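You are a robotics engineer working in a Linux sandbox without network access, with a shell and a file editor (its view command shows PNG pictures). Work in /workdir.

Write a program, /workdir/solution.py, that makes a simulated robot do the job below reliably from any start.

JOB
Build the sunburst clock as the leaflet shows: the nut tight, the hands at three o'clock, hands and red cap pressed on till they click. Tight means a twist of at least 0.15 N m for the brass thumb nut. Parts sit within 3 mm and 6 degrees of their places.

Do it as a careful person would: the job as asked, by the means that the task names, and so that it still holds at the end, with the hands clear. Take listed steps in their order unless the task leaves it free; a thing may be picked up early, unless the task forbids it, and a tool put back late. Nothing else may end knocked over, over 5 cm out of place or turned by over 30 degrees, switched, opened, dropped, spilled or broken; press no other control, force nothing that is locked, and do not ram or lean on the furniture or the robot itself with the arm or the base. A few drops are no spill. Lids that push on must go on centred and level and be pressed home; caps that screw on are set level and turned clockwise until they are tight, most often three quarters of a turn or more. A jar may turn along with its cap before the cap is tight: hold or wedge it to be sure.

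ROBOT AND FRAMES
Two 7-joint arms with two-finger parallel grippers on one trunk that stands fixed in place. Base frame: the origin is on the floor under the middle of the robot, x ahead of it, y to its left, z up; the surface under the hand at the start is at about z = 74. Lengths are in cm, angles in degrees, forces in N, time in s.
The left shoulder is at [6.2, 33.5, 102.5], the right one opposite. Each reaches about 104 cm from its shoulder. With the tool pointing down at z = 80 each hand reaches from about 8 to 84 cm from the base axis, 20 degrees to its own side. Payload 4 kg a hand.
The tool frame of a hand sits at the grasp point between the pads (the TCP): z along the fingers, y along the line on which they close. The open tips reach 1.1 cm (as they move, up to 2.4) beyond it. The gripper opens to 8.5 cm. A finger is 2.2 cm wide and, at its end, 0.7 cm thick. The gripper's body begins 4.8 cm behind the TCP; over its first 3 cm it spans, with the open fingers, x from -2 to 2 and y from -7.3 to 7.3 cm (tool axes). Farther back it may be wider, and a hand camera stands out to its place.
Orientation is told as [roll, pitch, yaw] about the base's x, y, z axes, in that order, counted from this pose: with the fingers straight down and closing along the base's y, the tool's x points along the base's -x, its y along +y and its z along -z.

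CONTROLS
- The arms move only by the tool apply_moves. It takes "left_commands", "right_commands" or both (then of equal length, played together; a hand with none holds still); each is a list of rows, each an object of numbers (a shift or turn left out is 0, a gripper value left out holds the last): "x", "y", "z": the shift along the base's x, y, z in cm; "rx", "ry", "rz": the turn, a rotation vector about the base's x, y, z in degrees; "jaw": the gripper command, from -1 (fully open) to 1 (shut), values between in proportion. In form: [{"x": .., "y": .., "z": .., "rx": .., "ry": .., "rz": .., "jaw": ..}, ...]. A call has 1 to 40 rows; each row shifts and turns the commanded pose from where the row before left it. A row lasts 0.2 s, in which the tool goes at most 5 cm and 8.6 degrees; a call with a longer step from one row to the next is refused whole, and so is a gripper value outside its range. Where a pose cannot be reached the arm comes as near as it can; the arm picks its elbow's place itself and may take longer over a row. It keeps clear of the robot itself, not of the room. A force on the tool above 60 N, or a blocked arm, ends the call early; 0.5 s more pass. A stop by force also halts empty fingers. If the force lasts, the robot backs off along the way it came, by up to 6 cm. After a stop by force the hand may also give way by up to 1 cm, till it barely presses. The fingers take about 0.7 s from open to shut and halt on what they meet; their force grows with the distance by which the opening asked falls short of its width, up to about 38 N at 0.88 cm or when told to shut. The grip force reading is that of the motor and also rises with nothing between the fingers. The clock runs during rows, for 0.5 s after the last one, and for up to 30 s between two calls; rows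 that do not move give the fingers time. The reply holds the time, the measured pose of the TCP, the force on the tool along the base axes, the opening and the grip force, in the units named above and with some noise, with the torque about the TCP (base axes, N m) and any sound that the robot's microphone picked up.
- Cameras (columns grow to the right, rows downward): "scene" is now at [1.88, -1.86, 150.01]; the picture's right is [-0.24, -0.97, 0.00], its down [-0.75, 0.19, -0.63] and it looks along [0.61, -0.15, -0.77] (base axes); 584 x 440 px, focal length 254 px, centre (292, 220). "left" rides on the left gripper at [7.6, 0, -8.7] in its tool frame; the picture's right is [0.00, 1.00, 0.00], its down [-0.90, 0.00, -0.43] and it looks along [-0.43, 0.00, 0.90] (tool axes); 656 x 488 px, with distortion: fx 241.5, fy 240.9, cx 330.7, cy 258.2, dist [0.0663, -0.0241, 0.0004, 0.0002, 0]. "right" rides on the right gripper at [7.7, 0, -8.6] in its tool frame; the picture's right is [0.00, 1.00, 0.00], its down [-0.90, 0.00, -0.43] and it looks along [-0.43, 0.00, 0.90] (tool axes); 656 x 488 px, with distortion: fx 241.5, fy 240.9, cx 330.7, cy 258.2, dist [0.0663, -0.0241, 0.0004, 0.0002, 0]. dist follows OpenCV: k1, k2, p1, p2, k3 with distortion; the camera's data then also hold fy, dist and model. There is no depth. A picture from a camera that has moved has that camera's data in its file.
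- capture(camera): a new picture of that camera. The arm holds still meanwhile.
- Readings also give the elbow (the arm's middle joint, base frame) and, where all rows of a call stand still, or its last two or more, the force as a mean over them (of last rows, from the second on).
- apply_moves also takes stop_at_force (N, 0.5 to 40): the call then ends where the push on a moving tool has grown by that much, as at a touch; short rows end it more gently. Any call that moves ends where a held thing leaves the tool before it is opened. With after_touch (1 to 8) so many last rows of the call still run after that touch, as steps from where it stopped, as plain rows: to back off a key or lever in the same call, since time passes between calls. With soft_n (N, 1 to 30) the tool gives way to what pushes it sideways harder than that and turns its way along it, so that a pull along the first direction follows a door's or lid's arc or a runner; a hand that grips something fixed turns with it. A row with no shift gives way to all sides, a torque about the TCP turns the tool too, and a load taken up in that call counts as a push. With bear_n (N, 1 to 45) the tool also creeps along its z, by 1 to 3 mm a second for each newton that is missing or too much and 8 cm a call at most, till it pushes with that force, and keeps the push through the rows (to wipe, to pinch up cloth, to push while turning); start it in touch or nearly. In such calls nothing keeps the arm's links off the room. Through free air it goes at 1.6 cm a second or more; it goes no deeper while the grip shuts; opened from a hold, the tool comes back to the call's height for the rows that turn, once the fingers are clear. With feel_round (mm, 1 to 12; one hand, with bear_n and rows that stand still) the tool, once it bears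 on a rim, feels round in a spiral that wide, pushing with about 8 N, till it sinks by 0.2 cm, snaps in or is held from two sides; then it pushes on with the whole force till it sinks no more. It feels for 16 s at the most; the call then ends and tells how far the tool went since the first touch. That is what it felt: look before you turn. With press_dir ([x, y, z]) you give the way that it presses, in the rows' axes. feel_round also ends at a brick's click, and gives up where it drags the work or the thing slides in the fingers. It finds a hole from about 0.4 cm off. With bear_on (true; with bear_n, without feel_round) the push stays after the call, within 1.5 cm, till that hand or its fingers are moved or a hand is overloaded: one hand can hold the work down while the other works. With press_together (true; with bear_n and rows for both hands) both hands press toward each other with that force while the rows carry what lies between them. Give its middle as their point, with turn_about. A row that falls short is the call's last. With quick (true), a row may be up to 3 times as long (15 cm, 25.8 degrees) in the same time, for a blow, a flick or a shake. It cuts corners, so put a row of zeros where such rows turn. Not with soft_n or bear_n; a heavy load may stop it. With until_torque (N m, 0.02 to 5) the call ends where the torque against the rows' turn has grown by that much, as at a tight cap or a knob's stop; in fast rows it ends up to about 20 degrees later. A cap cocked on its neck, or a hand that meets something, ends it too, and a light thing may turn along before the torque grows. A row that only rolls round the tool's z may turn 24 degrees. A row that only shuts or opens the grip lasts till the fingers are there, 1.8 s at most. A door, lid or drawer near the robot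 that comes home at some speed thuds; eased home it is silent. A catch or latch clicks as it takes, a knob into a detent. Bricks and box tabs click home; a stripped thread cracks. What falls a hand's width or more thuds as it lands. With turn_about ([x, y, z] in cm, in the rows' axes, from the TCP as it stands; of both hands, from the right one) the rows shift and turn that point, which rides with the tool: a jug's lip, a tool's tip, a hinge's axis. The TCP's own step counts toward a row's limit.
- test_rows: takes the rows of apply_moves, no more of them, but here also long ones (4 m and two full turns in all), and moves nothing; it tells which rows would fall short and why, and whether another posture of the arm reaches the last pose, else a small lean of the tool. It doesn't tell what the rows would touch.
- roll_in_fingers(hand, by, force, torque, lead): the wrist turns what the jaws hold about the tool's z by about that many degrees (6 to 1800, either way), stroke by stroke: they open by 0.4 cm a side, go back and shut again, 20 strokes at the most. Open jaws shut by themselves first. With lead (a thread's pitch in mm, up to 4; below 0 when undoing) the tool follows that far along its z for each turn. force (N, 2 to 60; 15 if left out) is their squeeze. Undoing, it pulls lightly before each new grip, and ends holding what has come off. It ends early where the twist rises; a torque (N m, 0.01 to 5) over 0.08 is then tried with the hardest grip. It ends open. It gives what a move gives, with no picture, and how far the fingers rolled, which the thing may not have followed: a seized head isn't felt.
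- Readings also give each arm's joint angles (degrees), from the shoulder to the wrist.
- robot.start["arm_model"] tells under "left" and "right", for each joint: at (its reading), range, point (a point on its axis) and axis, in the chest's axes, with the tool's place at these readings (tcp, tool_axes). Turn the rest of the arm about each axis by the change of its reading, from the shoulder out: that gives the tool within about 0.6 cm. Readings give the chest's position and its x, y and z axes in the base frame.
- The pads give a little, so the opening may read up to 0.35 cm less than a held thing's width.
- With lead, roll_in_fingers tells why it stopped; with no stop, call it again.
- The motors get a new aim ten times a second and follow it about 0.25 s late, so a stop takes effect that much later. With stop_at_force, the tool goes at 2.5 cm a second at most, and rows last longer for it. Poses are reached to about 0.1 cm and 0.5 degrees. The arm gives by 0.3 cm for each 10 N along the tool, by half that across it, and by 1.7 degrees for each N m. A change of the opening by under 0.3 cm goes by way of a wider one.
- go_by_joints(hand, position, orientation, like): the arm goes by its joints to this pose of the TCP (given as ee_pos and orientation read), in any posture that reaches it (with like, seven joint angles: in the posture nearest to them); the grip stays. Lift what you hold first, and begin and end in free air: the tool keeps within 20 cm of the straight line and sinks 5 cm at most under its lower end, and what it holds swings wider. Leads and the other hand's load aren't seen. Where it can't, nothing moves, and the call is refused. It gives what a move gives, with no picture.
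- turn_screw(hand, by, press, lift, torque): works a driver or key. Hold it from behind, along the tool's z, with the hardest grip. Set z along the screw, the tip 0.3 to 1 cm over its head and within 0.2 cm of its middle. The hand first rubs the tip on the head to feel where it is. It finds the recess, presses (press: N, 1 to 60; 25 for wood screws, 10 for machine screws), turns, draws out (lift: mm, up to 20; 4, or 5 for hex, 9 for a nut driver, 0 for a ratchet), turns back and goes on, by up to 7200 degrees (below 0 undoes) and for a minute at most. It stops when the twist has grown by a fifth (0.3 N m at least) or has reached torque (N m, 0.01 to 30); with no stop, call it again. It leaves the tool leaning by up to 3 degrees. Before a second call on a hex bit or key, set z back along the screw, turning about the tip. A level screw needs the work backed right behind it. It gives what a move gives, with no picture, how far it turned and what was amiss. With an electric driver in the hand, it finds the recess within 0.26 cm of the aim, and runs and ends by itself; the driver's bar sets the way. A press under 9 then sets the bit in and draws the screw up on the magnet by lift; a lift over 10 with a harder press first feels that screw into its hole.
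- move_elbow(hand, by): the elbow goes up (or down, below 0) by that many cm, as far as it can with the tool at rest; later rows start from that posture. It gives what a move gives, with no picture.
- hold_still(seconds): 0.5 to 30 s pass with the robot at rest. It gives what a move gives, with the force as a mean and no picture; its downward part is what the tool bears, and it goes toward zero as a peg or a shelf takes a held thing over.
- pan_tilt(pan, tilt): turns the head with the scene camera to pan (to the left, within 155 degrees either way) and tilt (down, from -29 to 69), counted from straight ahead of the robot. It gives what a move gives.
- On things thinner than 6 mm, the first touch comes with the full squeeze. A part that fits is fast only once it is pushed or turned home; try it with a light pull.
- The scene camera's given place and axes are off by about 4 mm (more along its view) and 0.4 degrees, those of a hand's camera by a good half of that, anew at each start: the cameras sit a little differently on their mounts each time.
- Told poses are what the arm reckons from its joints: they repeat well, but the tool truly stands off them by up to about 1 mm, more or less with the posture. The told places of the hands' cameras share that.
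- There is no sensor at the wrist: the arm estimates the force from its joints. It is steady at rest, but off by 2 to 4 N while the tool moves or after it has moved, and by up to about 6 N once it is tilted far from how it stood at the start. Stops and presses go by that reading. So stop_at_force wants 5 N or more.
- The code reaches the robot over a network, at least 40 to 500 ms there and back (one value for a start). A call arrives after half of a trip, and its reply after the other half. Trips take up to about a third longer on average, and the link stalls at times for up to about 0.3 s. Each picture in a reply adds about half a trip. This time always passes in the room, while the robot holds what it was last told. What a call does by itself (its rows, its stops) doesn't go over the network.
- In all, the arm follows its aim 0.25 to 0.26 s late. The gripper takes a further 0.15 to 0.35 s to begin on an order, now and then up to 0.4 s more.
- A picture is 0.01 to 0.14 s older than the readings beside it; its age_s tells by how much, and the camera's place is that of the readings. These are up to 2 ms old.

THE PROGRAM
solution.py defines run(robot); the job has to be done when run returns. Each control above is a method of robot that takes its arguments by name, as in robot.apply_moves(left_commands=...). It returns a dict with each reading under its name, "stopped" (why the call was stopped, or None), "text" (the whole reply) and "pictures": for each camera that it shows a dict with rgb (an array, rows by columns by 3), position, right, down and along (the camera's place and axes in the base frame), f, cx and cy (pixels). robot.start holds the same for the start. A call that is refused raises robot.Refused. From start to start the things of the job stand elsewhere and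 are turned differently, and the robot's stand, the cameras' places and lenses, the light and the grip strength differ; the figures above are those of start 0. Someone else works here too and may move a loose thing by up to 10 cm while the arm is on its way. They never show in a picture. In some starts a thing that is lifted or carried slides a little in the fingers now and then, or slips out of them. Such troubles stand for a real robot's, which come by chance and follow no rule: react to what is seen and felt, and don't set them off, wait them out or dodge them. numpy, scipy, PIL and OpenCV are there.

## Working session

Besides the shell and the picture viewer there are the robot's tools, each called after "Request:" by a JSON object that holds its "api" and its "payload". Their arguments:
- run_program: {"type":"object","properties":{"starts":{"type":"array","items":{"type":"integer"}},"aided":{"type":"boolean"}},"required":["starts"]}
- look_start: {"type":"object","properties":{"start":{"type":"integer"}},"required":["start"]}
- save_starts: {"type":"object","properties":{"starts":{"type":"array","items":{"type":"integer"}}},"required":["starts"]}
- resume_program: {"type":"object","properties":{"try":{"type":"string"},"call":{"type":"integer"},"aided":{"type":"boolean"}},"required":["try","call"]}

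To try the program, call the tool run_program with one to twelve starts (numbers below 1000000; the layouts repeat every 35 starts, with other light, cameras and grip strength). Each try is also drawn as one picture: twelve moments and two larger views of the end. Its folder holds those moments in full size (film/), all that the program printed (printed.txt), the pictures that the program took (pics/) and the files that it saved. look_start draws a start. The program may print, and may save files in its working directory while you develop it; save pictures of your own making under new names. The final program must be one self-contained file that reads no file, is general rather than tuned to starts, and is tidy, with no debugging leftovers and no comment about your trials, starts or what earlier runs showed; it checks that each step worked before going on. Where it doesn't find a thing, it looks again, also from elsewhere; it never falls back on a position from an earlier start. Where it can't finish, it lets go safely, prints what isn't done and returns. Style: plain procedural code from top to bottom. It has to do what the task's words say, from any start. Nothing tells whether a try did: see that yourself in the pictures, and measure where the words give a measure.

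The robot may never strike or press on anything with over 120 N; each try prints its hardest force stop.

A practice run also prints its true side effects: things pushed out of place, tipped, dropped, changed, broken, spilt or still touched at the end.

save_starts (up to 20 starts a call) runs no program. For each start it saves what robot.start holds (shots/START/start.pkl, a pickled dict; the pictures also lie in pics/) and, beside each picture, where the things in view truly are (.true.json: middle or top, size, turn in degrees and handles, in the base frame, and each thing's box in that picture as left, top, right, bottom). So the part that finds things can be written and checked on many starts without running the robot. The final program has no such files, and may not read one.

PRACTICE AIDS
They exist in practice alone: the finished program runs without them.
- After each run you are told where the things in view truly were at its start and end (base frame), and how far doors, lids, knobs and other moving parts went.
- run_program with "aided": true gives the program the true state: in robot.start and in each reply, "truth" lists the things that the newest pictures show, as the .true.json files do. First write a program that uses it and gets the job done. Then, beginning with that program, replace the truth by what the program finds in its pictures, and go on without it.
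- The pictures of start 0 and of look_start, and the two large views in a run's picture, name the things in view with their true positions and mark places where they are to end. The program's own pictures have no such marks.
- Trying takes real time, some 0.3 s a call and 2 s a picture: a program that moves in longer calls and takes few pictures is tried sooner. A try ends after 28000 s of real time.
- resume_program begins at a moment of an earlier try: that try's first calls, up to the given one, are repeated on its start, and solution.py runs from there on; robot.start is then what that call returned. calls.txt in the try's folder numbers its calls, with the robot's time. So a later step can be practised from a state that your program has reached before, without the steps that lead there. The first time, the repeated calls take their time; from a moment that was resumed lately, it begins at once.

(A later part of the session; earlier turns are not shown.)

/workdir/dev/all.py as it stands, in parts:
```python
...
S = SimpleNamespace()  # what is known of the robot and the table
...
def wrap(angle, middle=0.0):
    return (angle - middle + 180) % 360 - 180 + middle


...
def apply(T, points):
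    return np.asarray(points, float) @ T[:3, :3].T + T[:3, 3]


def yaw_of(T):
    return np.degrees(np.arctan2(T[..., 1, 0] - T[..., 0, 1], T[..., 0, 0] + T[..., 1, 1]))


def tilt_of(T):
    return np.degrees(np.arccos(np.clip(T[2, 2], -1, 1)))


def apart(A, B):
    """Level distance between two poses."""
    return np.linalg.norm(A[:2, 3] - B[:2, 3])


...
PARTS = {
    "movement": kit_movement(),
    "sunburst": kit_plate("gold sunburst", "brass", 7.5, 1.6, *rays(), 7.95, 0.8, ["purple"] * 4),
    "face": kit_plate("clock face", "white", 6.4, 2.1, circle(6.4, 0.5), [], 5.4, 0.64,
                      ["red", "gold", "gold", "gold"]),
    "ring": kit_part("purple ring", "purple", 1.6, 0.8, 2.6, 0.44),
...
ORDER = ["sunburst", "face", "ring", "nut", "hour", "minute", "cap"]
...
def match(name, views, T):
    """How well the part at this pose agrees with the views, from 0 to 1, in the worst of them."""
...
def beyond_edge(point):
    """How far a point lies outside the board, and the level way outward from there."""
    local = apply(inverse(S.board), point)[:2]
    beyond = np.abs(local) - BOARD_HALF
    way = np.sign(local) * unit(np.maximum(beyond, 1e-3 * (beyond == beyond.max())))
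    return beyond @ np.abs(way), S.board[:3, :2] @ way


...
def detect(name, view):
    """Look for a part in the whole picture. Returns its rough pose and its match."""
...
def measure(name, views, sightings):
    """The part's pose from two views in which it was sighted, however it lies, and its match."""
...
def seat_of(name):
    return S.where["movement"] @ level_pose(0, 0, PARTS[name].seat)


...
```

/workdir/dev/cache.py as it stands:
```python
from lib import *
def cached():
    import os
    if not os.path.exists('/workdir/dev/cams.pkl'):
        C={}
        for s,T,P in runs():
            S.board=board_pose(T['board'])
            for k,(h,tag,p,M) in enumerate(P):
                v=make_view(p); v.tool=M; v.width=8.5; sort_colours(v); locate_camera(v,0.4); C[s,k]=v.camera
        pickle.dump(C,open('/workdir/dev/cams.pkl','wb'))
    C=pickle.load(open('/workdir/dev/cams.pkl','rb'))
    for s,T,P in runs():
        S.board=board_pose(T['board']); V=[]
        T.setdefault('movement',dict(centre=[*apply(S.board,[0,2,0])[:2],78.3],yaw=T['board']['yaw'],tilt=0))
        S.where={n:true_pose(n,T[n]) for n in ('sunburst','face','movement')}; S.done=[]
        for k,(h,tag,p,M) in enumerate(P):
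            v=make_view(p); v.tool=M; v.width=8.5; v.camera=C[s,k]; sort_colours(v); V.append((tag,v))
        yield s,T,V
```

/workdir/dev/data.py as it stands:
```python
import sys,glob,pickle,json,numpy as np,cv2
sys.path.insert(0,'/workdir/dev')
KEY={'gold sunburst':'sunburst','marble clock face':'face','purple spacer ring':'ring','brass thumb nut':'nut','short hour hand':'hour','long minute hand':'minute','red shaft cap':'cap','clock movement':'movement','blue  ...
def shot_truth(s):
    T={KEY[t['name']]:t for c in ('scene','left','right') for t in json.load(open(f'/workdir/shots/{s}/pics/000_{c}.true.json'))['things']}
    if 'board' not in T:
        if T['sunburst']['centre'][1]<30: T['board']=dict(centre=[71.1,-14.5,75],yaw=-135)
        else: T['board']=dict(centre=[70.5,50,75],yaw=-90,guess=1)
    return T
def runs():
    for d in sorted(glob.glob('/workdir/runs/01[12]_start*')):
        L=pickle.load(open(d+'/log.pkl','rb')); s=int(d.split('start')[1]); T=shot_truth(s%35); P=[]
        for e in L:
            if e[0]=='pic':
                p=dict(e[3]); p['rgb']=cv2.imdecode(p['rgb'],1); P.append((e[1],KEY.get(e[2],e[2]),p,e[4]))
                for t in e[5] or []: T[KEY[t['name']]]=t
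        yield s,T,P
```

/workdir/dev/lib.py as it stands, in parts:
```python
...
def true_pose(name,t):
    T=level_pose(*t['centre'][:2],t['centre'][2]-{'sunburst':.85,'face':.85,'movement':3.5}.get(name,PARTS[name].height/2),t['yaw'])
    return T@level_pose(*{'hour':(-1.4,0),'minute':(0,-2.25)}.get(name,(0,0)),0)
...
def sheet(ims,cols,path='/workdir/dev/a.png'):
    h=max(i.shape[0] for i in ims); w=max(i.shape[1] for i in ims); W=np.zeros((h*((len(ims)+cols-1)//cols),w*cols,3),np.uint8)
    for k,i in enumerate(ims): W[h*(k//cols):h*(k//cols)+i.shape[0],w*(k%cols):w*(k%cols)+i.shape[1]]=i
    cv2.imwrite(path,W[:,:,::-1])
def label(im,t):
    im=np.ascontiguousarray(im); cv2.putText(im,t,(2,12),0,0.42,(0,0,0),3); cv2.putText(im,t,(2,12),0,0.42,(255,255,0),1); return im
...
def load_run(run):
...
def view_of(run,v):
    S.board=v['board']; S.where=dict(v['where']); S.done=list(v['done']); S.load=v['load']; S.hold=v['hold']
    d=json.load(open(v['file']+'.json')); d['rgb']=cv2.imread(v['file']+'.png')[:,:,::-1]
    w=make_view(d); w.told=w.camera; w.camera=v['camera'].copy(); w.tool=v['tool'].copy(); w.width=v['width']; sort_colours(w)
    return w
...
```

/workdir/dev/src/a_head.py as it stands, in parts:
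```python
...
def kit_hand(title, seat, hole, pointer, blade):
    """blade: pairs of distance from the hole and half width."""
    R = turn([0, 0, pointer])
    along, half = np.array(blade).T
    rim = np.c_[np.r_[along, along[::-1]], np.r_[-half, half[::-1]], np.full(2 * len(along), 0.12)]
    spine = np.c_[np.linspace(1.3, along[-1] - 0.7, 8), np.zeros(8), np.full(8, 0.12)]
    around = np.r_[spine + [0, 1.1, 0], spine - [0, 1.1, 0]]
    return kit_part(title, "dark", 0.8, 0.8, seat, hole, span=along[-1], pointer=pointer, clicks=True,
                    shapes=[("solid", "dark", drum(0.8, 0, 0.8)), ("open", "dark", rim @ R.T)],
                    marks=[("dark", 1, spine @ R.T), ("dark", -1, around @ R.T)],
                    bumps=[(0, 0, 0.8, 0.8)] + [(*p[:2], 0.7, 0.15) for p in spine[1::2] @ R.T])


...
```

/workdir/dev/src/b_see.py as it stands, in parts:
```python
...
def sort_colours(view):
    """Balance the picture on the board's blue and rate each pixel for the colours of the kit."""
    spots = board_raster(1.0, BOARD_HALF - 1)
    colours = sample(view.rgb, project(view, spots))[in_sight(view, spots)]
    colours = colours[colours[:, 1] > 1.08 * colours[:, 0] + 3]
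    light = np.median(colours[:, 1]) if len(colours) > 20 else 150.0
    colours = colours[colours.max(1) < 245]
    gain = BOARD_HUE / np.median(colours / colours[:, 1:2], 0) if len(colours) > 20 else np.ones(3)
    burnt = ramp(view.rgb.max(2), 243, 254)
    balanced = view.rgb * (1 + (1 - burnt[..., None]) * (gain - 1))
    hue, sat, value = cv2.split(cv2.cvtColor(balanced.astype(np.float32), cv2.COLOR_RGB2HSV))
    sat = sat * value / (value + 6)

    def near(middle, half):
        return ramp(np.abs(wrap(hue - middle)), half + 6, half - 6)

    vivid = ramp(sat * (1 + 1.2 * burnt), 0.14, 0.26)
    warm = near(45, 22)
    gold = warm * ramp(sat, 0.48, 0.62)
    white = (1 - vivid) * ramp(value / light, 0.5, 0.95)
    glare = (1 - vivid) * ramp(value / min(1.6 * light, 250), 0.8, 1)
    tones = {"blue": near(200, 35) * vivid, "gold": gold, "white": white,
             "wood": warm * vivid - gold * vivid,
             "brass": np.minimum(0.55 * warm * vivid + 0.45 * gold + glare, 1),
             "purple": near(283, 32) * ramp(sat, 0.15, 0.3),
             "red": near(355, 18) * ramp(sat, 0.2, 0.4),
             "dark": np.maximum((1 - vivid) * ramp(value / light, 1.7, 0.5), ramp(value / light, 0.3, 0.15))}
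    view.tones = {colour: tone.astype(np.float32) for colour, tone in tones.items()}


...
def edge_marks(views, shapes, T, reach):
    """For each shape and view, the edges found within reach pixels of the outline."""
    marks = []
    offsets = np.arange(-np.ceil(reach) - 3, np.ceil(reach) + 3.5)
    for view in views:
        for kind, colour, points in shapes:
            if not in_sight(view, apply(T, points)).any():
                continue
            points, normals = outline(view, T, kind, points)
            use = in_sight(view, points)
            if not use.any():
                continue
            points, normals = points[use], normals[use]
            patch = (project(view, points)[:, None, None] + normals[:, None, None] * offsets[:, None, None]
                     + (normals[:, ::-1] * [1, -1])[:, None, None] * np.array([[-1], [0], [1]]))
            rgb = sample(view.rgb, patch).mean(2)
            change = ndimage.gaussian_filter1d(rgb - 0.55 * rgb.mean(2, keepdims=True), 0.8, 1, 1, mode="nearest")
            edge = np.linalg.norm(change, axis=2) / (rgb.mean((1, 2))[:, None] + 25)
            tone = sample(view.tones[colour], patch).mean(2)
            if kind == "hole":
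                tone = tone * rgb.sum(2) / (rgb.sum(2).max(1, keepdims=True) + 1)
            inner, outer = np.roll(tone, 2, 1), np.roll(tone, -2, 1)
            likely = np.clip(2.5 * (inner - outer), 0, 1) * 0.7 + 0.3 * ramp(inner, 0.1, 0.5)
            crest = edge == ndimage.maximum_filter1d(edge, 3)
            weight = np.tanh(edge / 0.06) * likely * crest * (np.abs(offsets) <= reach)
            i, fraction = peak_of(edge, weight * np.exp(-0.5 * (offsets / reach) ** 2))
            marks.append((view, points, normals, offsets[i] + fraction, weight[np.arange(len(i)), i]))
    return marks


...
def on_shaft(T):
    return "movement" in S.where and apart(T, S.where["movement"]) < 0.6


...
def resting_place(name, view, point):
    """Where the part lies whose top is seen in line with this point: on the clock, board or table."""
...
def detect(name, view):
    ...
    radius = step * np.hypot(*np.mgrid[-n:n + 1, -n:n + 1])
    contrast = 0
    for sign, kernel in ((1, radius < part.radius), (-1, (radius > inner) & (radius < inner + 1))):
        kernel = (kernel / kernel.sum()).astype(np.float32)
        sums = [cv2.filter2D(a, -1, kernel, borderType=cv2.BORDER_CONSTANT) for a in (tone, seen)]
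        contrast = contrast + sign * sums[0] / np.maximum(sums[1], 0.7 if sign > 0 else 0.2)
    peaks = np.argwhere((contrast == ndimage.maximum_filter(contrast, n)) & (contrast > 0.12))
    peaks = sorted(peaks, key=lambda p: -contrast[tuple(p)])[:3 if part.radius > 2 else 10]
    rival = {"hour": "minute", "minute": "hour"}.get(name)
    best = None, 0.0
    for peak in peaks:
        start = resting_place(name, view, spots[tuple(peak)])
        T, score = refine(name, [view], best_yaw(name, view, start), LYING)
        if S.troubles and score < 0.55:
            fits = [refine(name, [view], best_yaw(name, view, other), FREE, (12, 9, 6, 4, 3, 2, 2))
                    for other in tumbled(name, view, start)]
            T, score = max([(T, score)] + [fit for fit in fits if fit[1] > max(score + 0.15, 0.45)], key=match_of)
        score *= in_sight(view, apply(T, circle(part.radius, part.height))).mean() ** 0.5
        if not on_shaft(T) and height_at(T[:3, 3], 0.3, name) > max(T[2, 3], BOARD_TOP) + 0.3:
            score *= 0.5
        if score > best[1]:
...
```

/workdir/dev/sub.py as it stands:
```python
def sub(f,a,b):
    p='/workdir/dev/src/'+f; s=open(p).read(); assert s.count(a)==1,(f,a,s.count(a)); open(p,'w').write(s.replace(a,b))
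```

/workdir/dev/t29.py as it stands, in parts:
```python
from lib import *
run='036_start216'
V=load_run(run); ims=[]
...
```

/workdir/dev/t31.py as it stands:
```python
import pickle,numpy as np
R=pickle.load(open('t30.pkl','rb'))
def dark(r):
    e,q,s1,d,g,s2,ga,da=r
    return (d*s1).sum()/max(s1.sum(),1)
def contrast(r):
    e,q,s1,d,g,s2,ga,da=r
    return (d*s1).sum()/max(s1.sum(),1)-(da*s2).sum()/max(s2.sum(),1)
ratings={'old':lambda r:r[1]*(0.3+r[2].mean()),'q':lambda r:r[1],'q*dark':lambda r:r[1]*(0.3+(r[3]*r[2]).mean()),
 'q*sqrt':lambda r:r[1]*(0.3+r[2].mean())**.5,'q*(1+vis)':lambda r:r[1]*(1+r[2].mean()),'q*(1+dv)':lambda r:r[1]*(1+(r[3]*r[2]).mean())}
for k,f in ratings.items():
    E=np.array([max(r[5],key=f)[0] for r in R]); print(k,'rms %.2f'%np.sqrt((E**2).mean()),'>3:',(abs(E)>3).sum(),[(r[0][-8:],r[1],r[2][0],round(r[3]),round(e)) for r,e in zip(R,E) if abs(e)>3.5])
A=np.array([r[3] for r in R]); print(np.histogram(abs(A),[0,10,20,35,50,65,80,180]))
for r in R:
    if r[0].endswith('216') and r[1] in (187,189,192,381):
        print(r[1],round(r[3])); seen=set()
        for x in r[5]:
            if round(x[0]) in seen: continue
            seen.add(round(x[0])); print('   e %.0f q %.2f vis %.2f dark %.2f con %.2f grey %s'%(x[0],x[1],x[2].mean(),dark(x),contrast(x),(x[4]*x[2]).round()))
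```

```bash
cd /workdir/dev; cat t8.py; cat sub.py; cp -r src src_036; cat > t32.py <<'E'
from lib import *
from multiprocessing import Pool
# hands already on the shaft: detect + match
def one(run):
    try: V=load_run(run)
    except Exception as e: return []
    out=[]
    for v in V:
        for n,nxt in (('hour','minute'),('minute','cap')):
            t=v['truth'].get(n)
            if t and not v['load'] and t['centre'][2]>79 and n not in v['done']:
                w=view_of(run,v); T,q=detect(n,w); TT=true_pose(n,t)
                out.append((run,v['call'],n,q,None if T is None else apart(T,TT),None if T is None else wrap(yaw_of(T)-t['yaw']),match(n,[w],TT)))
    return out
runs=[d.split('/')[-1] for a in ('026','036') for d in sorted(glob.glob(f'/workdir/runs/{a}_*'))]
with Pool(2) as p: R=sum(p.map(one,runs),[])
for n in ('hour','minute'):
  for sel in (lambda r:not r[0].endswith('216'),lambda r:r[0].endswith('216')):
    X=[r for r in R if r[2]==n and sel(r)]; good=[r for r in X if r[3]>0.4 and r[4]<0.4 and abs(r[5])<4]; bad=[r for r in X if r[3]>0.4 and r not in good]
    print(n,len(X),'found',len(good),'false',len(bad),'q',np.percentile([r[3] for r in X],[10,50,90]).round(2),'true match',np.percentile([r[6] for r in X],[10,50,90]).round(2),[(r[1],round(r[4],1),round(r[5])) for r in bad][:6])
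E
time OMP_NUM_THREADS=1 python3 t32.py
```

```text
from cache import *
import time
t0=time.time(); ims=[]; R={}; F={}
for s,T,V in cached():
    for name in (sys.argv[1:] or ORDER):
        G=true_pose(name,T[name])
        for tag,v in V:
            if tag in('survey','cal'):
                E,q=detect(name,v)
                if E is not None: F.setdefault((name,apart(E,G)<1.2),[]).append(q)
        vs=[v for tag,v in V if tag==name]; d=[detect(name,v) for v in vs]
        E,q=measure(name,vs,[x[0] for x in d]); m=[0,0,{'sunburst':.85,'face':.85}.get(name,PARTS[name].height/2)]
        e=apply(E,m)-apply(G,m); dy=wrap(yaw_of(E)-yaw_of(G))*bool(PARTS[name].marks)
        R.setdefault(name,[]).append((q,min(x[1] for x in d),np.linalg.norm(e[:2]),abs(e[2]),abs(dy)))
        if T[name]['tilt'] or tilt_of(E)>0.5 or abs(e[2])>0.1:
            print(s,name,'true tilt',T[name]['tilt'],'est %.1f'%tilt_of(E),e.round(2),'q %.2f'%q,[round(x[1],2) for x in d]); ims+=[label(crop(v,name,E),f'{s} {name}') for v in vs]
for n,a in R.items():
    a=np.array(a); print(n,'q min %.2f det min %.2f'%(a[:,0].min(),a[:,1].min()),'max err',a[:,2:].max(0).round(2),'| survey true',np.percentile(F[n,True],[0,10,50]).round(2),'false',np.sort(F.get((n,False),[0]))[-3:].round(2))
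print(time.time()-t0); sheet(ims,8)
def sub(f,a,b):
    p='/workdir/dev/src/'+f; s=open(p).read(); assert s.count(a)==1,(f,a,s.count(a)); open(p,'w').write(s.replace(a,b))
hour 46 found 46 false 0 q [0.58 0.7  0.75] true match [0.47 0.59 0.69] []
hour 138 found 26 false 24 q [0.13 0.32 0.58] true match [0.   0.35 0.58] [(201, np.float64(31.0), 21), (222, np.float64(2.0), 0), (234, np.float64(31.1), 24), (257, np.float64(0.2), -4), (260, np.float64(2.0), 0), (278, np.float64(31.2), 24)]
minute 46 found 39 false 0 q [0.34 0.67 0.73] true match [0.49 0.58 0.69] []
minute 2 found 0 false 0 q [0.28 0.32 0.37] true match [0.44 0.47 0.49] []
real	0m55.578s
user	1m13.593s
sys	0m0.360s
```

```bash
cd /workdir/dev; python3 t8.py hour minute movement 2>&1 | tail -5; cat > t33.py <<'E'
from lib import *
run='036_start216'; V=load_run(run); ims=[]
for v in V:
    if v['call'] in (198,201,222,234,204,207):
        w=view_of(run,v); T,q=detect('hour',w); t=v['truth'].get('hour')
        print(v['call'],q,None if T is None else (T[:3,3].round(1),yaw_of(T)),t and t['centre'])
        ims.append(label(np.clip(w.rgb,0,255).astype(np.uint8)[::-1,::-1][::2,::2],str(v['call'])))
        ims.append(np.repeat((w.tones['dark']*255).astype(np.uint8)[::-1,::-1][::2,::2,None],3,2))
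sheet(ims,4)
E
python3 t33.py
```

```text
    ~~~~~~~~~~~~~~~~~~~~~~^^^
    raise LinAlgError('%d-dimensional array given. Array must be '
            'at least two-dimensional' % a.ndim)
numpy.linalg.LinAlgError: 0-dimensional array given. Array must be at least two-dimensional
198 0.293704160616361 (array([ 69.6, -20.3,  77.4]), np.float64(-32.31569023186641)) [71.2, -16.6, 79.8]
201 0.4321813380823495 (array([76.6, 14.9, 74.8]), np.float64(-130.24240409307572)) [71.2, -16.6, 79.8]
204 0.17928214288879415 (array([80.2, 21.8, 74. ]), np.float64(34.53036141579939)) [71.2, -16.6, 79.8]
207 0.0 None [71.2, -16.6, 79.8]
222 0.6129624957324414 (array([ 74.2, -15. ,  77.4]), np.float64(-151.3247582590587)) [71.2, -16.6, 79.8]
234 0.4355757419544385 (array([76.4, 14.9, 74.8]), np.float64(-126.98941995455321)) [71.2, -16.6, 79.8]
```

View /workdir/dev/a.png

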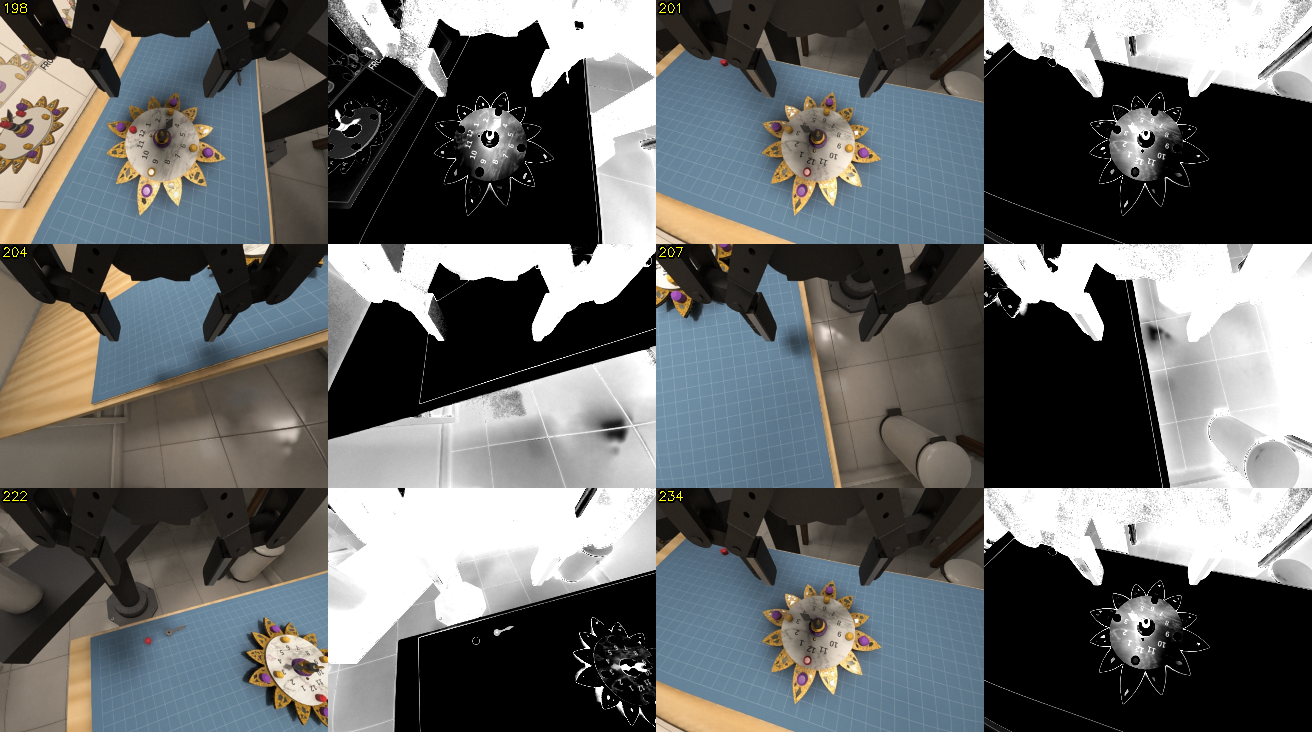

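```bash
cd /workdir/dev; python3 t8.py hour minute 2>&1 | tail -3; python3 - <<'E'
from sub import sub
sub('b_see.py','''            if kind == "hole":
                tone = tone * rgb.sum(2) / (rgb.sum(2).max(1, keepdims=True) + 1)
''','''            light = rgb.sum(2) + 1
            if kind == "hole":
                tone = tone * light / light.max(1, keepdims=True)
            elif colour == "dark":
                tone = tone * (light.min(1, keepdims=True) + 30) / (light + 30)
''')
sub('b_see.py','''    view.tones = {colour''','''    tones["black"] = tones["dark"] / (1 + 3 * value / light)
    view.tones = {colour''')
sub('a_head.py','''marks=[("dark", 1, spine @ R.T), ("dark", -1, around @ R.T)]''','''marks=[("black", 1, spine @ R.T), ("black", -1, around @ R.T)]''')
E
export OMP_NUM_THREADS=1; python3 t8.py hour minute 2>&1 | tail -3; python3 t30.py; python3 t31.py | head -40;  python3 t32.py
```

```text
  File "/workdir/dev/lib.py", line 27, in sheet
    h=max(i.shape[0] for i in ims); w=max(i.shape[1] for i in ims); W=np.zeros((h*((len(ims)+cols-1)//cols),w*cols,3),np.uint8)
ValueError: max() iterable argument is empty
  File "/workdir/dev/lib.py", line 27, in sheet
    h=max(i.shape[0] for i in ims); w=max(i.shape[1] for i in ims); W=np.zeros((h*((len(ims)+cols-1)//cols),w*cols,3),np.uint8)
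ValueError: max() iterable argument is empty
250
old rms 7.21 >3: 6 [('_start11', 199, 'h', -90, -42), ('_start11', 201, 'h', -45, -58), ('_start18', 235, 'h', -105, -35), ('_start18', 237, 'h', -70, -79), ('start216', 385, 'h', 47, -13), ('start216', 387, 'h', 59, -7)]
q rms 4.11 >3: 6 [('_start11', 199, 'h', -90, 33), ('_start11', 201, 'h', -45, -6), ('_start18', 235, 'h', -105, 28), ('start216', 385, 'h', 47, -47), ('start216', 387, 'h', 59, -7)]
q*dark rms 2.98 >3: 6 [('_start11', 199, 'h', -90, 33), ('_start11', 201, 'h', -45, -6), ('_start18', 235, 'h', -105, 28), ('start216', 385, 'h', 47, -13), ('start216', 387, 'h', 59, -7)]
q*sqrt rms 7.09 >3: 6 [('_start11', 199, 'h', -90, -42), ('_start11', 201, 'h', -45, -58), ('_start18', 235, 'h', -105, 28), ('_start18', 237, 'h', -70, -79), ('start216', 385, 'h', 47, -13), ('start216', 387, 'h', 59, -7)]
q*(1+vis) rms 7.09 >3: 6 [('_start11', 199, 'h', -90, -42), ('_start11', 201, 'h', -45, -58), ('_start18', 235, 'h', -105, 28), ('_start18', 237, 'h', -70, -79), ('start216', 385, 'h', 47, -13), ('start216', 387, 'h', 59, -7)]
q*(1+dv) rms 2.98 >3: 6 [('_start11', 199, 'h', -90, 33), ('_start11', 201, 'h', -45, -6), ('_start18', 235, 'h', -105, 28), ('start216', 385, 'h', 47, -13), ('start216', 387, 'h', 59, -7)]
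(array([130,  17,  55,  20,  25,   1,   2]), array([  0,  10,  20,  35,  50,  65,  80, 180]))
187 59
   e -37 q 0.68 vis 0.00 dark 0.00 con -0.43 grey [0. 0. 0. 0. 0. 0. 0. 0.]
   e -30 q 0.64 vis 0.00 dark 0.00 con -0.77 grey [0. 0. 0. 0. 0. 0. 0. 0.]
   e -24 q 0.66 vis 0.00 dark 0.00 con -1.00 grey [0. 0. 0. 0. 0. 0. 0. 0.]
   e -17 q 0.64 vis 0.00 dark 0.00 con -1.00 grey [0. 0. 0. 0. 0. 0. 0. 0.]
   e -16 q 0.63 vis 0.00 dark 0.00 con -1.00 grey [0. 0. 0. 0. 0. 0. 0. 0.]
   e 1 q 0.96 vis 0.38 dark 1.00 con 0.43 grey [ 0.  0.  0.  0.  0. 12. 11. 11.]
   e 15 q 0.57 vis 0.62 dark 0.94 con 0.45 grey [ 0.  0.  0. 44. 27. 35. 81. 86.]
   e 22 q 0.49 vis 0.75 dark 0.95 con 0.41 grey [ 0.  0. 50. 47. 58. 70. 79. 84.]
   e 39 q 0.38 vis 1.00 dark 0.37 con -0.13 grey [67. 67. 69. 59. 21. 25. 53. 59.]
189 44
   e -22 q 0.62 vis 0.00 dark 0.00 con -1.00 grey [0. 0. 0. 0. 0. 0. 0. 0.]
   e -11 q 0.61 vis 0.12 dark 0.47 con -0.35 grey [  0.   0.   0.   0.   0.   0.   0. 135.]
   e 0 q 0.96 vis 0.38 dark 1.00 con 0.41 grey [ 0.  0.  0.  0.  0. 12. 14. 14.]
   e 15 q 0.55 vis 0.75 dark 0.97 con 0.42 grey [ 0.  0. 62. 55. 41. 41. 71. 75.]
   e 16 q 0.55 vis 0.75 dark 0.97 con 0.41 grey [ 0.  0. 62. 57. 44. 46. 71. 75.]
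   e 18 q 0.50 vis 0.75 dark 0.98 con 0.45 grey [ 0.  0. 60. 60. 53. 56. 64. 73.]
   e 37 q 0.40 vis 1.00 dark 0.27 con -0.26 grey [94. 93. 91. 68. 34. 27. 48. 55.]
   e 53 q 0.39 vis 1.00 dark 0.19 con -0.45 grey [92. 43. 54. 79. 82. 42. 16. 18.]
   e 61 q 0.42 vis 1.00 dark 0.42 con -0.25 grey [97. 77. 57. 44. 48. 77. 12. 15.]
192 45
   e -23 q 0.37 vis 0.00 dark 0.00 con -0.92 grey [0. 0. 0. 0. 0. 0. 0. 0.]
   e -24 q 0.42 vis 0.00 dark 0.00 con -1.00 grey [0. 0. 0. 0. 0. 0. 0. 0.]
   e -0 q 0.72 vis 0.38 dark 1.00 con 0.14 grey [ 0.  0.  0.  0.  0. 12. 14. 15.]
   e 11 q 0.32 vis 0.62 dark 0.99 con 0.25 grey [ 0.  0.  0. 12.  9. 15. 42. 73.]
   e 31 q 0.30 vis 1.00 dark 0.85 con 0.08 grey [ 9. 48. 12. 14. 45. 58. 68. 74.]
   e 41 q 0.25 vis 1.00 dark 0.75 con -0.04 grey [12. 56. 21. 11. 20. 36. 56. 65.]
   e 52 q 0.29 vis 1.00 dark 0.61 con -0.25 grey [15. 35. 24. 15. 15. 29. 43. 54.]
381 45
   e -31 q 0.42 vis 0.12 dark 0.84 con -0.15 grey [ 0.  0.  0.  0.  0.  0.  0. 86.]
   e -26 q 0.45 vis 0.25 dark 0.93 con -0.07 grey [ 0.  0.  0.  0.  0.  0. 73. 68.]
   e -0 q 0.68 vis 0.75 dark 1.00 con 0.11 grey [ 0.  0.  6.  8. 10. 11. 11. 12.]
   e 11 q 0.26 vis 0.88 dark 1.00 con 0.11 grey [ 0. 13. 29. 10. 11. 15. 41. 62.]
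hour 46 found 46 false 0 q [0.68 0.75 0.81] true match [0.49 0.66 0.74] []
hour 138 found 29 false 24 q [0.14 0.38 0.69] true match [0.   0.41 0.68] [(201, np.float64(31.0), -83), (222, np.float64(2.1), -1), (234, np.float64(31.0), -85), (260, np.float64(2.1), -1), (304, np.float64(2.0), 0), (322, np.float64(2.5), 168)]
minute 46 found 41 false 0 q [0.51 0.72 0.76] true match [0.56 0.67 0.74] []
minute 2 found 0 false 0 q [0.31 0.35 0.39] true match [0.61 0.62 0.62] []
```

```bash
cd /workdir/dev; export OMP_NUM_THREADS=1; sed -i 's/; sheet(ims,8)/; ims and sheet(ims,8)/' t8.py; python3 t8.py hour minute 2>&1 | tail -3; cp -r src src_new; cp src_036/*.py src/; python3 t8.py hour minute 2>&1 | tail -3; cp src_new/*.py src/; rm -r src_new; cat > t34.py <<'E'
from lib import *
import sys
from multiprocessing import Pool
# detect hands in all logged empty-handed views: true and false scores
def one(run):
    V=load_run(run); out=[]; last={}
    for k,v in enumerate(V):
        last.update(v['truth'])
        if v['load'] or k%3 or 'movement' not in v['where']: continue
        for n in ('hour','minute'):
            if n in v['done'] or n not in last: continue
            w=view_of(run,v); T,q=detect(n,w)
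            if T is not None: out.append((run,v['call'],n,q,apart(T,true_pose(n,last[n])),beyond_edge(T[:3,3])[0],apart(T,S.where['movement'])))
    return out
runs=[d.split('/')[-1] for a in ('026','036') for d in sorted(glob.glob(f'/workdir/runs/{a}_*'))]
with Pool(2) as p: R=sum(p.map(one,runs),[])
for n in ('hour','minute'):
    X=[r for r in R if r[2]==n]; good=[r[3] for r in X if r[4]<1.2]; bad=sorted([r for r in X if r[4]>=1.2],key=lambda r:-r[3])
    print(n,len(good),np.percentile(good,[2,10,50]).round(2),'false>0.4:',sum(r[3]>0.4 for r in bad),[(r[0][-3:],r[1],round(float(r[3]),2),round(r[4]),round(r[5]),round(r[6])) for r in bad[:12]])
E
time python3 t34.py
```

```text
hour q min 0.69 det min 0.70 max err [0.09 0.   0.48] | survey true [0.53 0.67 0.75] false [0.34 0.34 0.4 ]
minute q min 0.65 det min 0.66 max err [0.11 0.   0.6 ] | survey true [0.66 0.69 0.75] false [0.42 0.42 0.47]
55.77548885345459
hour q min 0.69 det min 0.70 max err [0.09 0.   0.5 ] | survey true [0.53 0.7  0.76] false [0.29 0.3  0.34]
minute q min 0.65 det min 0.66 max err [0.12 0.   0.6 ] | survey true [0.67 0.68 0.75] false [0.39 0.39 0.45]
54.92069411277771
hour 179 [0.51 0.6  0.75] false>0.4: 11 [('216', 366, 0.63, 2, -14, 2), ('216', 616, 0.59, 2, -14, 2), ('216', 524, 0.58, 2, -14, 2), ('216', 486, 0.58, 2, -14, 2), ('216', 448, 0.56, 2, -14, 2), ('219', 94, 0.46, 39, 0, 31), ('216', 403, 0.45, 31, 0, 31), ('216', 571, 0.45, 31, 0, 31), ('216', 234, 0.42, 31, 0, 31), ('218', 77, 0.42, 34, 0, 31), ('216', 580, 0.42, 38, 5, 38), ('216', 95, 0.4, 38, 1, 30)]
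minute 140 [0.47 0.57 0.75] false>0.4: 10 [('216', 589, 0.45, 26, 2, 20), ('216', 263, 0.44, 26, 2, 20), ('225', 25, 0.44, 3, -12, 24), ('216', 225, 0.43, 26, 2, 20), ('216', 328, 0.42, 56, 2, 39), ('216', 337, 0.42, 26, 2, 20), ('216', 216, 0.41, 56, 2, 39), ('226', 78, 0.41, 55, 2, 32), ('t19', 45, 0.41, 3, -3, 31), ('219', 59, 0.4, 57, 0, 40), ('t28', 86, 0.39, 51, 1, 34), ('t23', 232, 0.39, 54, 0, 30)]
real	2m2.056s
user	3m45.479s
sys	0m0.757s
```

```bash
cd /workdir/dev; export OMP_NUM_THREADS=1; python3 - <<'E'
from sub import sub
sub('b_see.py','''    rival = {"hour": "minute", "minute": "hour"}.get(name)
    best = None, 0.0
    for peak in peaks:
        start = resting_place(name, view, spots[tuple(peak)])
''','''    starts = [resting_place(name, view, spots[tuple(peak)]) for peak in peaks]
    if name in ORDER and name in S.where and on_shaft(S.where[name]):
        starts.append(seat_of(name))
    rival = {"hour": "minute", "minute": "hour"}.get(name)
    best = None, 0.0
    for start in starts:
''')
E
python3 t32.py; cat > t35.py <<'E'
from lib import *
run='036_start216'; V=load_run(run)
for v in V:
    t=v['truth'].get('hour')
    if 195<v['call']<645 and t and not v['load'] and 'hour' in v['where'] and apart(v['where']['hour'],v['where']['movement'])<0.6:
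        w=view_of(run,v); T,q=detect('hour',w)
        print(v['call'],'%.2f'%q,None if T is None else (apart(T,true_pose('hour',t)).round(2),round(yaw_of(T)-t['yaw'])),end='; ')
E
python3 t35.py
```

```text
hour 46 found 46 false 0 q [0.68 0.75 0.81] true match [0.49 0.66 0.74] []
hour 138 found 66 false 5 q [0.14 0.41 0.73] true match [0.   0.41 0.68] [(322, np.float64(2.5), 168), (360, np.float64(38.6), 142), (363, np.float64(0.2), -4), (415, np.float64(25.0), 8), (580, np.float64(38.4), 126)]
minute 46 found 46 false 0 q [0.69 0.73 0.76] true match [0.56 0.67 0.74] []
minute 2 found 2 false 0 q [0.68 0.69 0.7 ] true match [0.61 0.62 0.62] []
198 0.68 (np.float64(0.05), -1); 201 0.73 (np.float64(0.08), 1); 222 0.71 (np.float64(0.08), 0); 225 0.17 (np.float64(8.27), 293); 228 0.63 (np.float64(0.07), 0); 231 0.67 (np.float64(0.02), -1); 234 0.79 (np.float64(0.06), 0); 260 0.72 (np.float64(0.08), 1); 263 0.38 (np.float64(19.93), 208); 266 0.71 (np.float64(0.08), -2); 269 0.69 (np.float64(0.01), 0); 272 0.65 (np.float64(0.08), 0); 275 0.70 (np.float64(0.02), -1); 278 0.72 (np.float64(0.08), 0); 304 0.73 (np.float64(0.09), 0); 307 0.17 (np.float64(8.26), 292); 310 0.67 (np.float64(0.06), -1); 313 0.68 (np.float64(0.02), 0); 316 0.68 (np.float64(0.1), 1); 319 0.67 (np.float64(0.02), -1); 334 0.75 (np.float64(0.08), 0); 337 0.17 (np.float64(8.13), 162); 340 0.74 (np.float64(0.07), 0); 366 0.73 (np.float64(0.09), 0); 369 0.16 (np.float64(8.11), 162); 372 0.71 (np.float64(0.1), -2); 375 0.66 (np.float64(0.01), -1); 378 0.71 (np.float64(0.05), 0); 394 0.77 (np.float64(0.1), 0); 397 0.68 (np.float64(0.13), 0); 400 0.67 (np.float64(0.09), 0); 403 0.68 (np.float64(0.14), 0); 424 0.69 (np.float64(0.15), -1); 448 0.68 (np.float64(0.15), -1); 462 0.68 (np.float64(0.1), 0); 465 0.69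 (np.float64(0.14), 0); 486 0.68 (np.float64(0.15), -1); 498 0.68 (np.float64(0.16), 0); 524 0.69 (np.float64(0.15), -1); 533 0.73 (np.float64(0.14), 0); 536 0.71 (np.float64(0.19), 1); 539 0.76 (np.float64(0.12), 0); 554 0.70 (np.float64(0.15), -1); 568 0.71 (np.float64(0.11), 0); 571 0.66 (np.float64(0.13), 0); 586 0.67 (np.float64(0.15), -1); 595 0.76 (np.float64(0.12), 0); 598 0.72 (np.float64(0.2), 1); 601 0.68 (np.float64(0.15), 0); 616 0.70 (np.float64(0.15), -1); 625 0.70 (np.float64(0.1), 0); 628 0.73 (np.float64(0.15), 0); 640 0.77 (np.float64(0.13), 0); 643 0.74 (np.float64(0.15), 0); 
```

```bash
cd /workdir/dev; cat t28.py; cat t27.py | head -40; sed -n '/^def outline/,/^def edge_marks/p' src/b_see.py
```

```text
from lib import *
n='cap'; ims=[]
for run in ('025_start12','025_start4','026_start19','026_start26','025_start10','026_start23'):
    L=open(f'/workdir/runs/{run}/log.txt').read().split('\n')
    i=[k for k,l in enumerate(L) if l.endswith(f'bring {n} True')][-1]; c=int([l for l in L[i:] if 'measure' in l][0].split()[0])
    V=[v for v in load_run(run) if v['call']<=c][-2:]; ws=[view_of(run,v) for v in V]; s=[detect(n,w)[0] for w in ws]
    T,q=measure(n,ws,s); print(run,T[:3,3].round(2),V[-1]['truth'][n]['centre'],[round(refine(n,[w],T,LYING)[1],2) for w in ws],apply(refine(n,ws,T,SLIDING)[0],[0,0,0]).round(2))
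    ims+=[label(crop(w,n,T,200,18),run[4:]) for w in ws]
sheet(ims,6)
from lib import *
import sys
def rms(n,ws,T):
    m=edge_marks(ws,PARTS[n].shapes,T,3); g=np.concatenate([x[3] for x in m]); w=np.concatenate([x[4] for x in m]); return np.sqrt((w*g*g).sum()/w.sum()),(w*g).sum()/w.sum()
n='cap'; cases=[]
for d in sorted(glob.glob('/workdir/runs/02[56]_*')):
    run=d.split('/')[-1]; L=open(d+'/log.txt').read().split('\n')
    i=[k for k,l in enumerate(L) if l.endswith(f'bring {n} True')][-1]; cases.append((run,int([l for l in L[i:] if 'measure' in l][0].split()[0])))
for run,c in cases+[('031_start33',405),('031_start34',430)]:
    V=[v for v in load_run(run) if v['call']<=c][-2:]; ws=[view_of(run,v) for v in V]; s=[detect(n,w)[0] for w in ws]
    T,q=measure(n,ws,s)
    if tilt_of(T)>3: print(run,'tilted');continue
    c=apply(T,[0,0,.6]); c[2]=T[2,3]+.75
    B,b=max((refine(n,ws,on_rim(n,c,a),LYING) for a in range(0,360,30)),key=match_of)
    print(run[4:],'up %.2f'%q,'rms %.2f mean %.2f'%rms(n,ws,T),'| side %.2f'%b,'rms %.2f mean %.2f'%rms(n,ws,B))
def outline(view, T, kind, points):
    """Evenly spaced points on the outline of one shape, with their outward normals in the picture."""
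    points = apply(T, points)
    if kind == "solid":
        points = points[cv2.convexHull(project(view, points).astype(np.float32), returnPoints=False).ravel()]
    points = np.r_[points, points[:1]]
    pixels = project(view, points)
    sides = np.diff(pixels, axis=0)
    outward = np.sign((pixels[:-1, 0] * sides[:, 1] - pixels[:-1, 1] * sides[:, 0]).sum())
    lengths = np.linalg.norm(sides, axis=1) + 1e-9
    ends = np.cumsum(lengths)
    total = ends[-2] if kind == "open" else ends[-1]
    count = int(np.clip(total / 2.5, 8, 200))
    at = (np.arange(count) + 0.5) * total / count
    i = np.searchsorted(ends, at)
    spaced = points[i + 1] + ((ends[i] - at) / lengths[i])[:, None] * (points[i] - points[i + 1])
    return spaced, unit(sides[i])[:, ::-1] * [1, -1] * outward * (-1 if kind == "hole" else 1)


def edge_marks(views, shapes, T, reach):
```

```bash
cd /workdir/dev; export OMP_NUM_THREADS=1; cat > t36.py <<'E'
from lib import *
# every logged measure() of a ring / nut / cap: verdict against the truth
S.troubles=1; ok=bad=0
for d in sorted(glob.glob('/workdir/runs/03[1-5]_*')+glob.glob('/workdir/runs/026_*')):
    run=d.split('/')[-1]; L=open(d+'/log.txt').read().split('\n')
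    try: V=load_run(run)
    except Exception as e: print(run,'skip',e); continue
    n=None
    for l in L:
        if ' bring ' in l: n=l.split()[-2]
        if 'measure' in l and n in ('ring','nut','cap'):
            c=int(l.split()[0]); W=[v for v in V if v['call']<=c][-2:]; t=W[-1]['truth'].get(n)
            if not t or t['centre'][2]>77: continue
            ws=[view_of(run,v) for v in W]; s=[detect(n,w)[0] for w in ws]
            if any(x is None for x in s): print(run,c,n,'undetected',t['tilt']); continue
            T,q=measure(n,ws,s); e=apply(T,[0,0,PARTS[n].height/2])-t['centre']
            good=q>0.45 and np.linalg.norm(e)<0.3 and abs(min(tilt_of(T),180-tilt_of(T))-min(t['tilt'],180-t['tilt']))<15
            ok+=good; bad+=not good
            if not good or t['tilt']>60: print(run,c,n,'true tilt',t['tilt'],'est %.0f q %.2f'%(tilt_of(T),q),e.round(2),'OK' if good else 'BAD')
print(ok,bad)
E
time python3 t36.py
```

```text
026_start21 150 ring true tilt 17 est 16 q 0.86 [ 0.38 -0.67  0.04] BAD
026_start21 167 ring true tilt 0 est 0 q 0.84 [ 0.31 -0.5   0.  ] BAD
026_start21 191 nut true tilt 0 est 0 q 0.69 [ 0.44 -0.31  0.05] BAD
026_start21 290 cap true tilt 0 est 0 q 0.75 [ 0.35 -0.54 -0.  ] BAD
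026_start23 144 ring true tilt 0 est 0 q 0.83 [-0.61  0.39 -0.  ] BAD
026_start23 168 nut true tilt 0 est 0 q 0.65 [-0.46  0.62  0.05] BAD
026_start23 266 cap true tilt 0 est 0 q 0.73 [-0.21  0.73 -0.  ] BAD
026_start23 283 cap true tilt 0 est 0 q 0.69 [-0.29  0.59 -0.  ] BAD
026_start24 116 ring true tilt 0 est 0 q 0.89 [ 0.31 -0.5   0.  ] BAD
026_start24 140 nut true tilt 0 est 0 q 0.66 [ 0.62 -0.52  0.05] BAD
026_start24 238 cap true tilt 0 est 0 q 0.74 [ 0.26 -0.45 -0.  ] BAD
026_start24 249 cap true tilt 0 est 0 q 0.69 [ 0.33 -0.63 -0.  ] BAD
031_start29 196 ring true tilt 0 est 0 q 0.89 [-0.46  0.67 -0.  ] BAD
031_start30 204 ring true tilt 180 est 0 q 0.88 [ 0.17  0.   -0.  ] OK
031_start30 252 nut true tilt 180 est 0 q 0.62 [ 0.16 -0.01  0.05] OK
031_start33 405 cap true tilt 90 est 90 q 0.94 [ 0.01 -0.   -0.05] OK
031_start34 150 ring true tilt 0 est 0 q 0.82 [ 0.59 -0.2   0.  ] BAD
031_start34 165 ring true tilt 0 est 0 q 0.82 [ 0.6  -0.16  0.  ] BAD
031_start34 189 nut true tilt 0 est 0 q 0.68 [ 0.3  -0.43  0.05] BAD
031_start34 413 cap true tilt 0 est 0 q 0.70 [ 0.14 -0.31 -0.  ] BAD
031_start34 430 cap true tilt 90 est 90 q 0.66 [ 0.01 -0.01 -0.19] OK
031_start34 450 cap true tilt 90 est 90 q 0.69 [ 0.16 -0.05  0.33] BAD
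031_start34 488 cap true tilt 90 est 90 q 0.67 [ 0.07  0.02 -0.03] OK
031_start34 517 cap true tilt 90 est 90 q 0.68 [ 0.06  0.03 -0.06] OK
031_start70 159 ring true tilt 0 est 0 q 0.85 [-0.06  0.67 -0.  ] BAD
031_start70 202 nut true tilt 0 est 0 q 0.67 [-0.31  0.65  0.05] BAD
032_start70 skip (81, 4)
033_start145 skip (87, 33)
034_start145 skip (86, 2)
035_start145 skip (158, 136)
56 20
real	1m13.568s
user	1m13.386s
sys	0m0.204s
```

```bash
cd /workdir/dev; export OMP_NUM_THREADS=1; head -3 ../runs/035_start145/calls.txt; grep -c capture ../runs/035_start145/calls.txt; ls ../runs/035_start145/pics | head -5; head -5 ../runs/035_start145/log.txt | cut -c1-150; grep -n "measure\|TROUBLE" ../runs/035_start145/log.txt | sed -E 's/ +/ /g' | cut -c1-150
```

```text
1 4.1 s go_by_joints
2 8.3 s go_by_joints
3 9.5 s pan_tilt
158
098_left.json
098_left.png
099_left.json
099_left.png
100_right.json
  8   174   measure -> [55.09  3.46 75.2 ] yaw -90.0 tilt 0.0 | true [55.1, 3.4, 75.2] 65.0 0 err [-0.01  0.06  0.  ] q 0.83
  8   174   plan -> left lean 0 roll 283 [ 36. -10.]
 13   187   take_hold -> w 3.15 q 0.83 drift [ 0.01  0.05 -0.03]
 14   187   check_load -> [55.14  3.48 75.23] yaw -90.0 tilt 0.1 | true [55.1, 3.5, 75.2] 65.0 0 err [ 0.04 -0.02  0.03] q 0.72 h [-0.08 -0.03  2.52] 
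 14   187 set_down
1: 8 174 measure -> [55.09 3.46 75.2 ] yaw -90.0 tilt 0.0 | true [55.1, 3.4, 75.2] 65.0 0 err [-0.01 0.06 0. ] q 0.83
8: 26 217 measure -> [55.5 4. 75.2] yaw -90.0 tilt 0.0 | true [55.5, 4.0, 75.2] -103.0 0 err [-0. 0. 0.] q 0.83
10: 34 237 TROUBLE tipped
11: 46 261 measure -> [55.63 2.29 76.35] yaw -82.5 tilt 90.0 | true [55.6, 2.2, 76.4] -173.0 90 err [ 0.03 0.09 -0.05] q 0.45
12: 52 274 measure -> [55.63 2.28 76.47] yaw 97.9 tilt 90.0 | true [55.6, 2.2, 76.4] -173.0 90 err [0.03 0.08 0.07] q 0.27
13: 58 286 TROUBLE the purple ring is not to be found
15: 72 311 measure -> [55.62 2.27 76.4 ] yaw -82.4 tilt 90.0 | true [55.6, 2.2, 76.4] -173.0 90 err [0.02 0.07 0. ] q 0.46
22: 89 351 measure -> [55.35 3.86 75.2 ] yaw -90.0 tilt 0.0 | true [55.4, 3.8, 75.2] -179.0 0 err [-0.05 0.06 0. ] q 0.83
23: 95 364 measure -> [65. -1.65 75.25] yaw -90.0 tilt 0.0 | true [65.0, -1.7, 75.2] -166.0 0 err [0. 0.05 0.05] q 0.62
30:113 410 measure -> [65.51 8.06 75.25] yaw -90.0 tilt 0.0 | true [65.5, 8.0, 75.2] 58.0 0 err [0.01 0.06 0.05] q 0.66
31:117 419 TROUBLE the arm does not get there
34:128 450 measure -> [65.52 8.07 75.25] yaw -90.0 tilt 0.0 | true [65.5, 8.0, 75.2] 58.0 0 err [0.02 0.07 0.05] q 0.66
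41:145 485 measure -> [65.49 8.03 75.25] yaw -90.0 tilt 0.0 | true [65.5, 8.0, 75.2] -71.0 0 err [-0.01 0.03 0.05] q 0.66
42:149 494 TROUBLE the arm does not get there
45:160 525 measure -> [65.49 8.03 75.25] yaw -90.0 tilt 0.0 | true [65.5, 8.0, 75.2] -71.0 0 err [-0.01 0.03 0.05] q 0.66
52:177 561 measure -> [65.54 8.03 75.25] yaw -90.0 tilt 0.0 | true [65.5, 8.0, 75.2] 160.0 0 err [0.04 0.03 0.05] q 0.64
53:181 570 TROUBLE the arm does not get there
56:192 601 measure -> [65.54 8.03 75.25] yaw -90.0 tilt 0.0 | true [65.5, 8.0, 75.2] 160.0 0 err [0.04 0.03 0.05] q 0.64
63:209 636 measure -> [65.49 8.06 75.25] yaw -90.0 tilt 0.0 | true [65.5, 8.0, 75.2] 33.0 0 err [-0.01 0.06 0.05] q 0.67
64:213 645 TROUBLE the arm does not get there
67:224 676 measure -> [65.49 8.07 75.25] yaw -90.0 tilt 0.0 | true [65.5, 8.0, 75.2] 33.0 0 err [-0.01 0.07 0.05] q 0.65
74:241 712 measure -> [65.5 8.03 75.25] yaw -90.0 tilt 0.0 | true [65.5, 8.0, 75.2] -96.0 0 err [-0. 0.03 0.05] q 0.65
75:245 722 TROUBLE the arm does not get there
78:256 751 measure -> [60.51 9.14 75.4 ] yaw -90.0 tilt 0.0 | true [60.5, 9.1, 75.4] -14.0 0 err [ 0.01 0.04 -0. ] q 0.70
82:266 776 TROUBLE tipped
83:272 788 measure -> [60.35 8.78 75.55] yaw -57.5 tilt 90.0 | true [60.3, 8.8, 75.6] -149.0 90 err [ 0.05 -0.02 -0.05] q 0.80
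90:289 826 measure -> [59.44 7.92 75.4 ] yaw -90.0 tilt 0.0 | true [59.4, 7.9, 75.4] 137.0 0 err [ 0.04 0.02 -0. ] q 0.70
91:295 838 measure -> [55.35 3.86 75.2 ] yaw -90.0 tilt 0.0 | true [55.4, 3.8, 75.2] -179.0 0 err [-0.05 0.06 0. ] q 0.83
98:313 885 measure -> [55.52 4.09 75.2 ] yaw -90.0 tilt 0.0 | true [55.5, 4.0, 75.2] 89.0 0 err [0.02 0.09 0. ] q 0.83
100:321 905 TROUBLE tipped
101:327 918 measure -> [59.34 4.26 75.2 ] yaw -90.0 tilt 0.0 | true [59.3, 4.2, 75.2] 95.0 0 err [0.04 0.06 0. ] q 0.86
102:333 931 measure -> [65.49 8.04 75.25] yaw -90.0 tilt 0.0 | true [65.5, 8.0, 75.2] -96.0 0 err [-0.01 0.04 0.05] q 0.66
109:350 967 measure -> [65.48 8.02 75.25] yaw -90.0 tilt 0.0 | true [65.5, 8.0, 75.2] 166.0 0 err [-0.02 0.02 0.05] q 0.65
110:354 975 TROUBLE the arm does not get there
113:365 1004 measure -> [65.46 8.03 75.25] yaw -90.0 tilt 0.0 | true [65.5, 8.0, 75.2] 166.0 0 err [-0.04 0.03 0.05] q 0.67
120:382 1040 measure -> [65.47 8.03 75.25] yaw -90.0 tilt 0.0 | true [65.5, 8.0, 75.2] 67.0 0 err [-0.03 0.03 0.05] q 0.64
121:386 1049 TROUBLE the arm does not get there
124:397 1078 measure -> [65.47 8.03 75.25] yaw -90.0 tilt 0.0 | true [65.5, 8.0, 75.2] 67.0 0 err [-0.03 0.03 0.05] q 0.65
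131:414 1114 measure -> [65.49 8.08 75.25] yaw -90.0 tilt 0.0 | true [65.5, 8.0, 75.2] -30.0 0 err [-0.01 0.08 0.05] q 0.67
132:418 1123 TROUBLE the arm does not get there
135:429 1153 measure -> [65.5 8.08 75.25] yaw -90.0 tilt 0.0 | true [65.5, 8.0, 75.2] -30.0 0 err [0. 0.08 0.05] q 0.65
142:446 1188 measure -> [65.52 8.07 75.25] yaw -90.0 tilt 0.0 | true [65.5, 8.0, 75.2] -129.0 0 err [0.02 0.07 0.05] q 0.66
143:450 1197 TROUBLE the arm does not get there
146:461 1227 measure -> [65.52 8.08 75.25] yaw -90.0 tilt 0.0 | true [65.5, 8.0, 75.2] -129.0 0 err [0.02 0.08 0.05] q 0.66
153:478 1262 measure -> [65.5 8.04 75.25] yaw -90.0 tilt 0.0 | true [65.5, 8.0, 75.2] 133.0 0 err [0. 0.04 0.05] q 0.66
154:482 1271 TROUBLE the arm does not get there
157:493 1299 measure -> [59.44 7.92 75.4 ] yaw -90.0 tilt 0.0 | true [59.4, 7.9, 75.4] 137.0 0 err [ 0.04 0.02 -0. ] q 0.68
161:502 1322 TROUBLE tipped
162:508 1336 measure -> [60.98 10.4 75.55] yaw 6.6 tilt 90.0 | true [60.9, 10.4, 75.6] -80.0 90 err [ 0.08 0. -0.05] q 0.88
169:525 1374 measure -> [59.51 10.38 75.4 ] yaw -90.0 tilt 0.0 | true [59.5, 10.4, 75.4] -97.0 0 err [ 0.01 -0.02 -0. ] q 0.67
170:531 1385 measure -> [59.5 10.39 75.4 ] yaw -90.0 tilt 0.0 | true [59.5, 10.4, 75.4] -97.0 0 err [ 0. -0.01 -0. ] q 0.70
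174:540 1409 TROUBLE tipped
175:546 1422 measure -> [60.93 9.77 75.4 ] yaw -90.0 tilt 0.0 | true [60.8, 9.8, 75.6] 77.0 90 err [ 0.13 -0.03 -0.2 ] q 0.56
```

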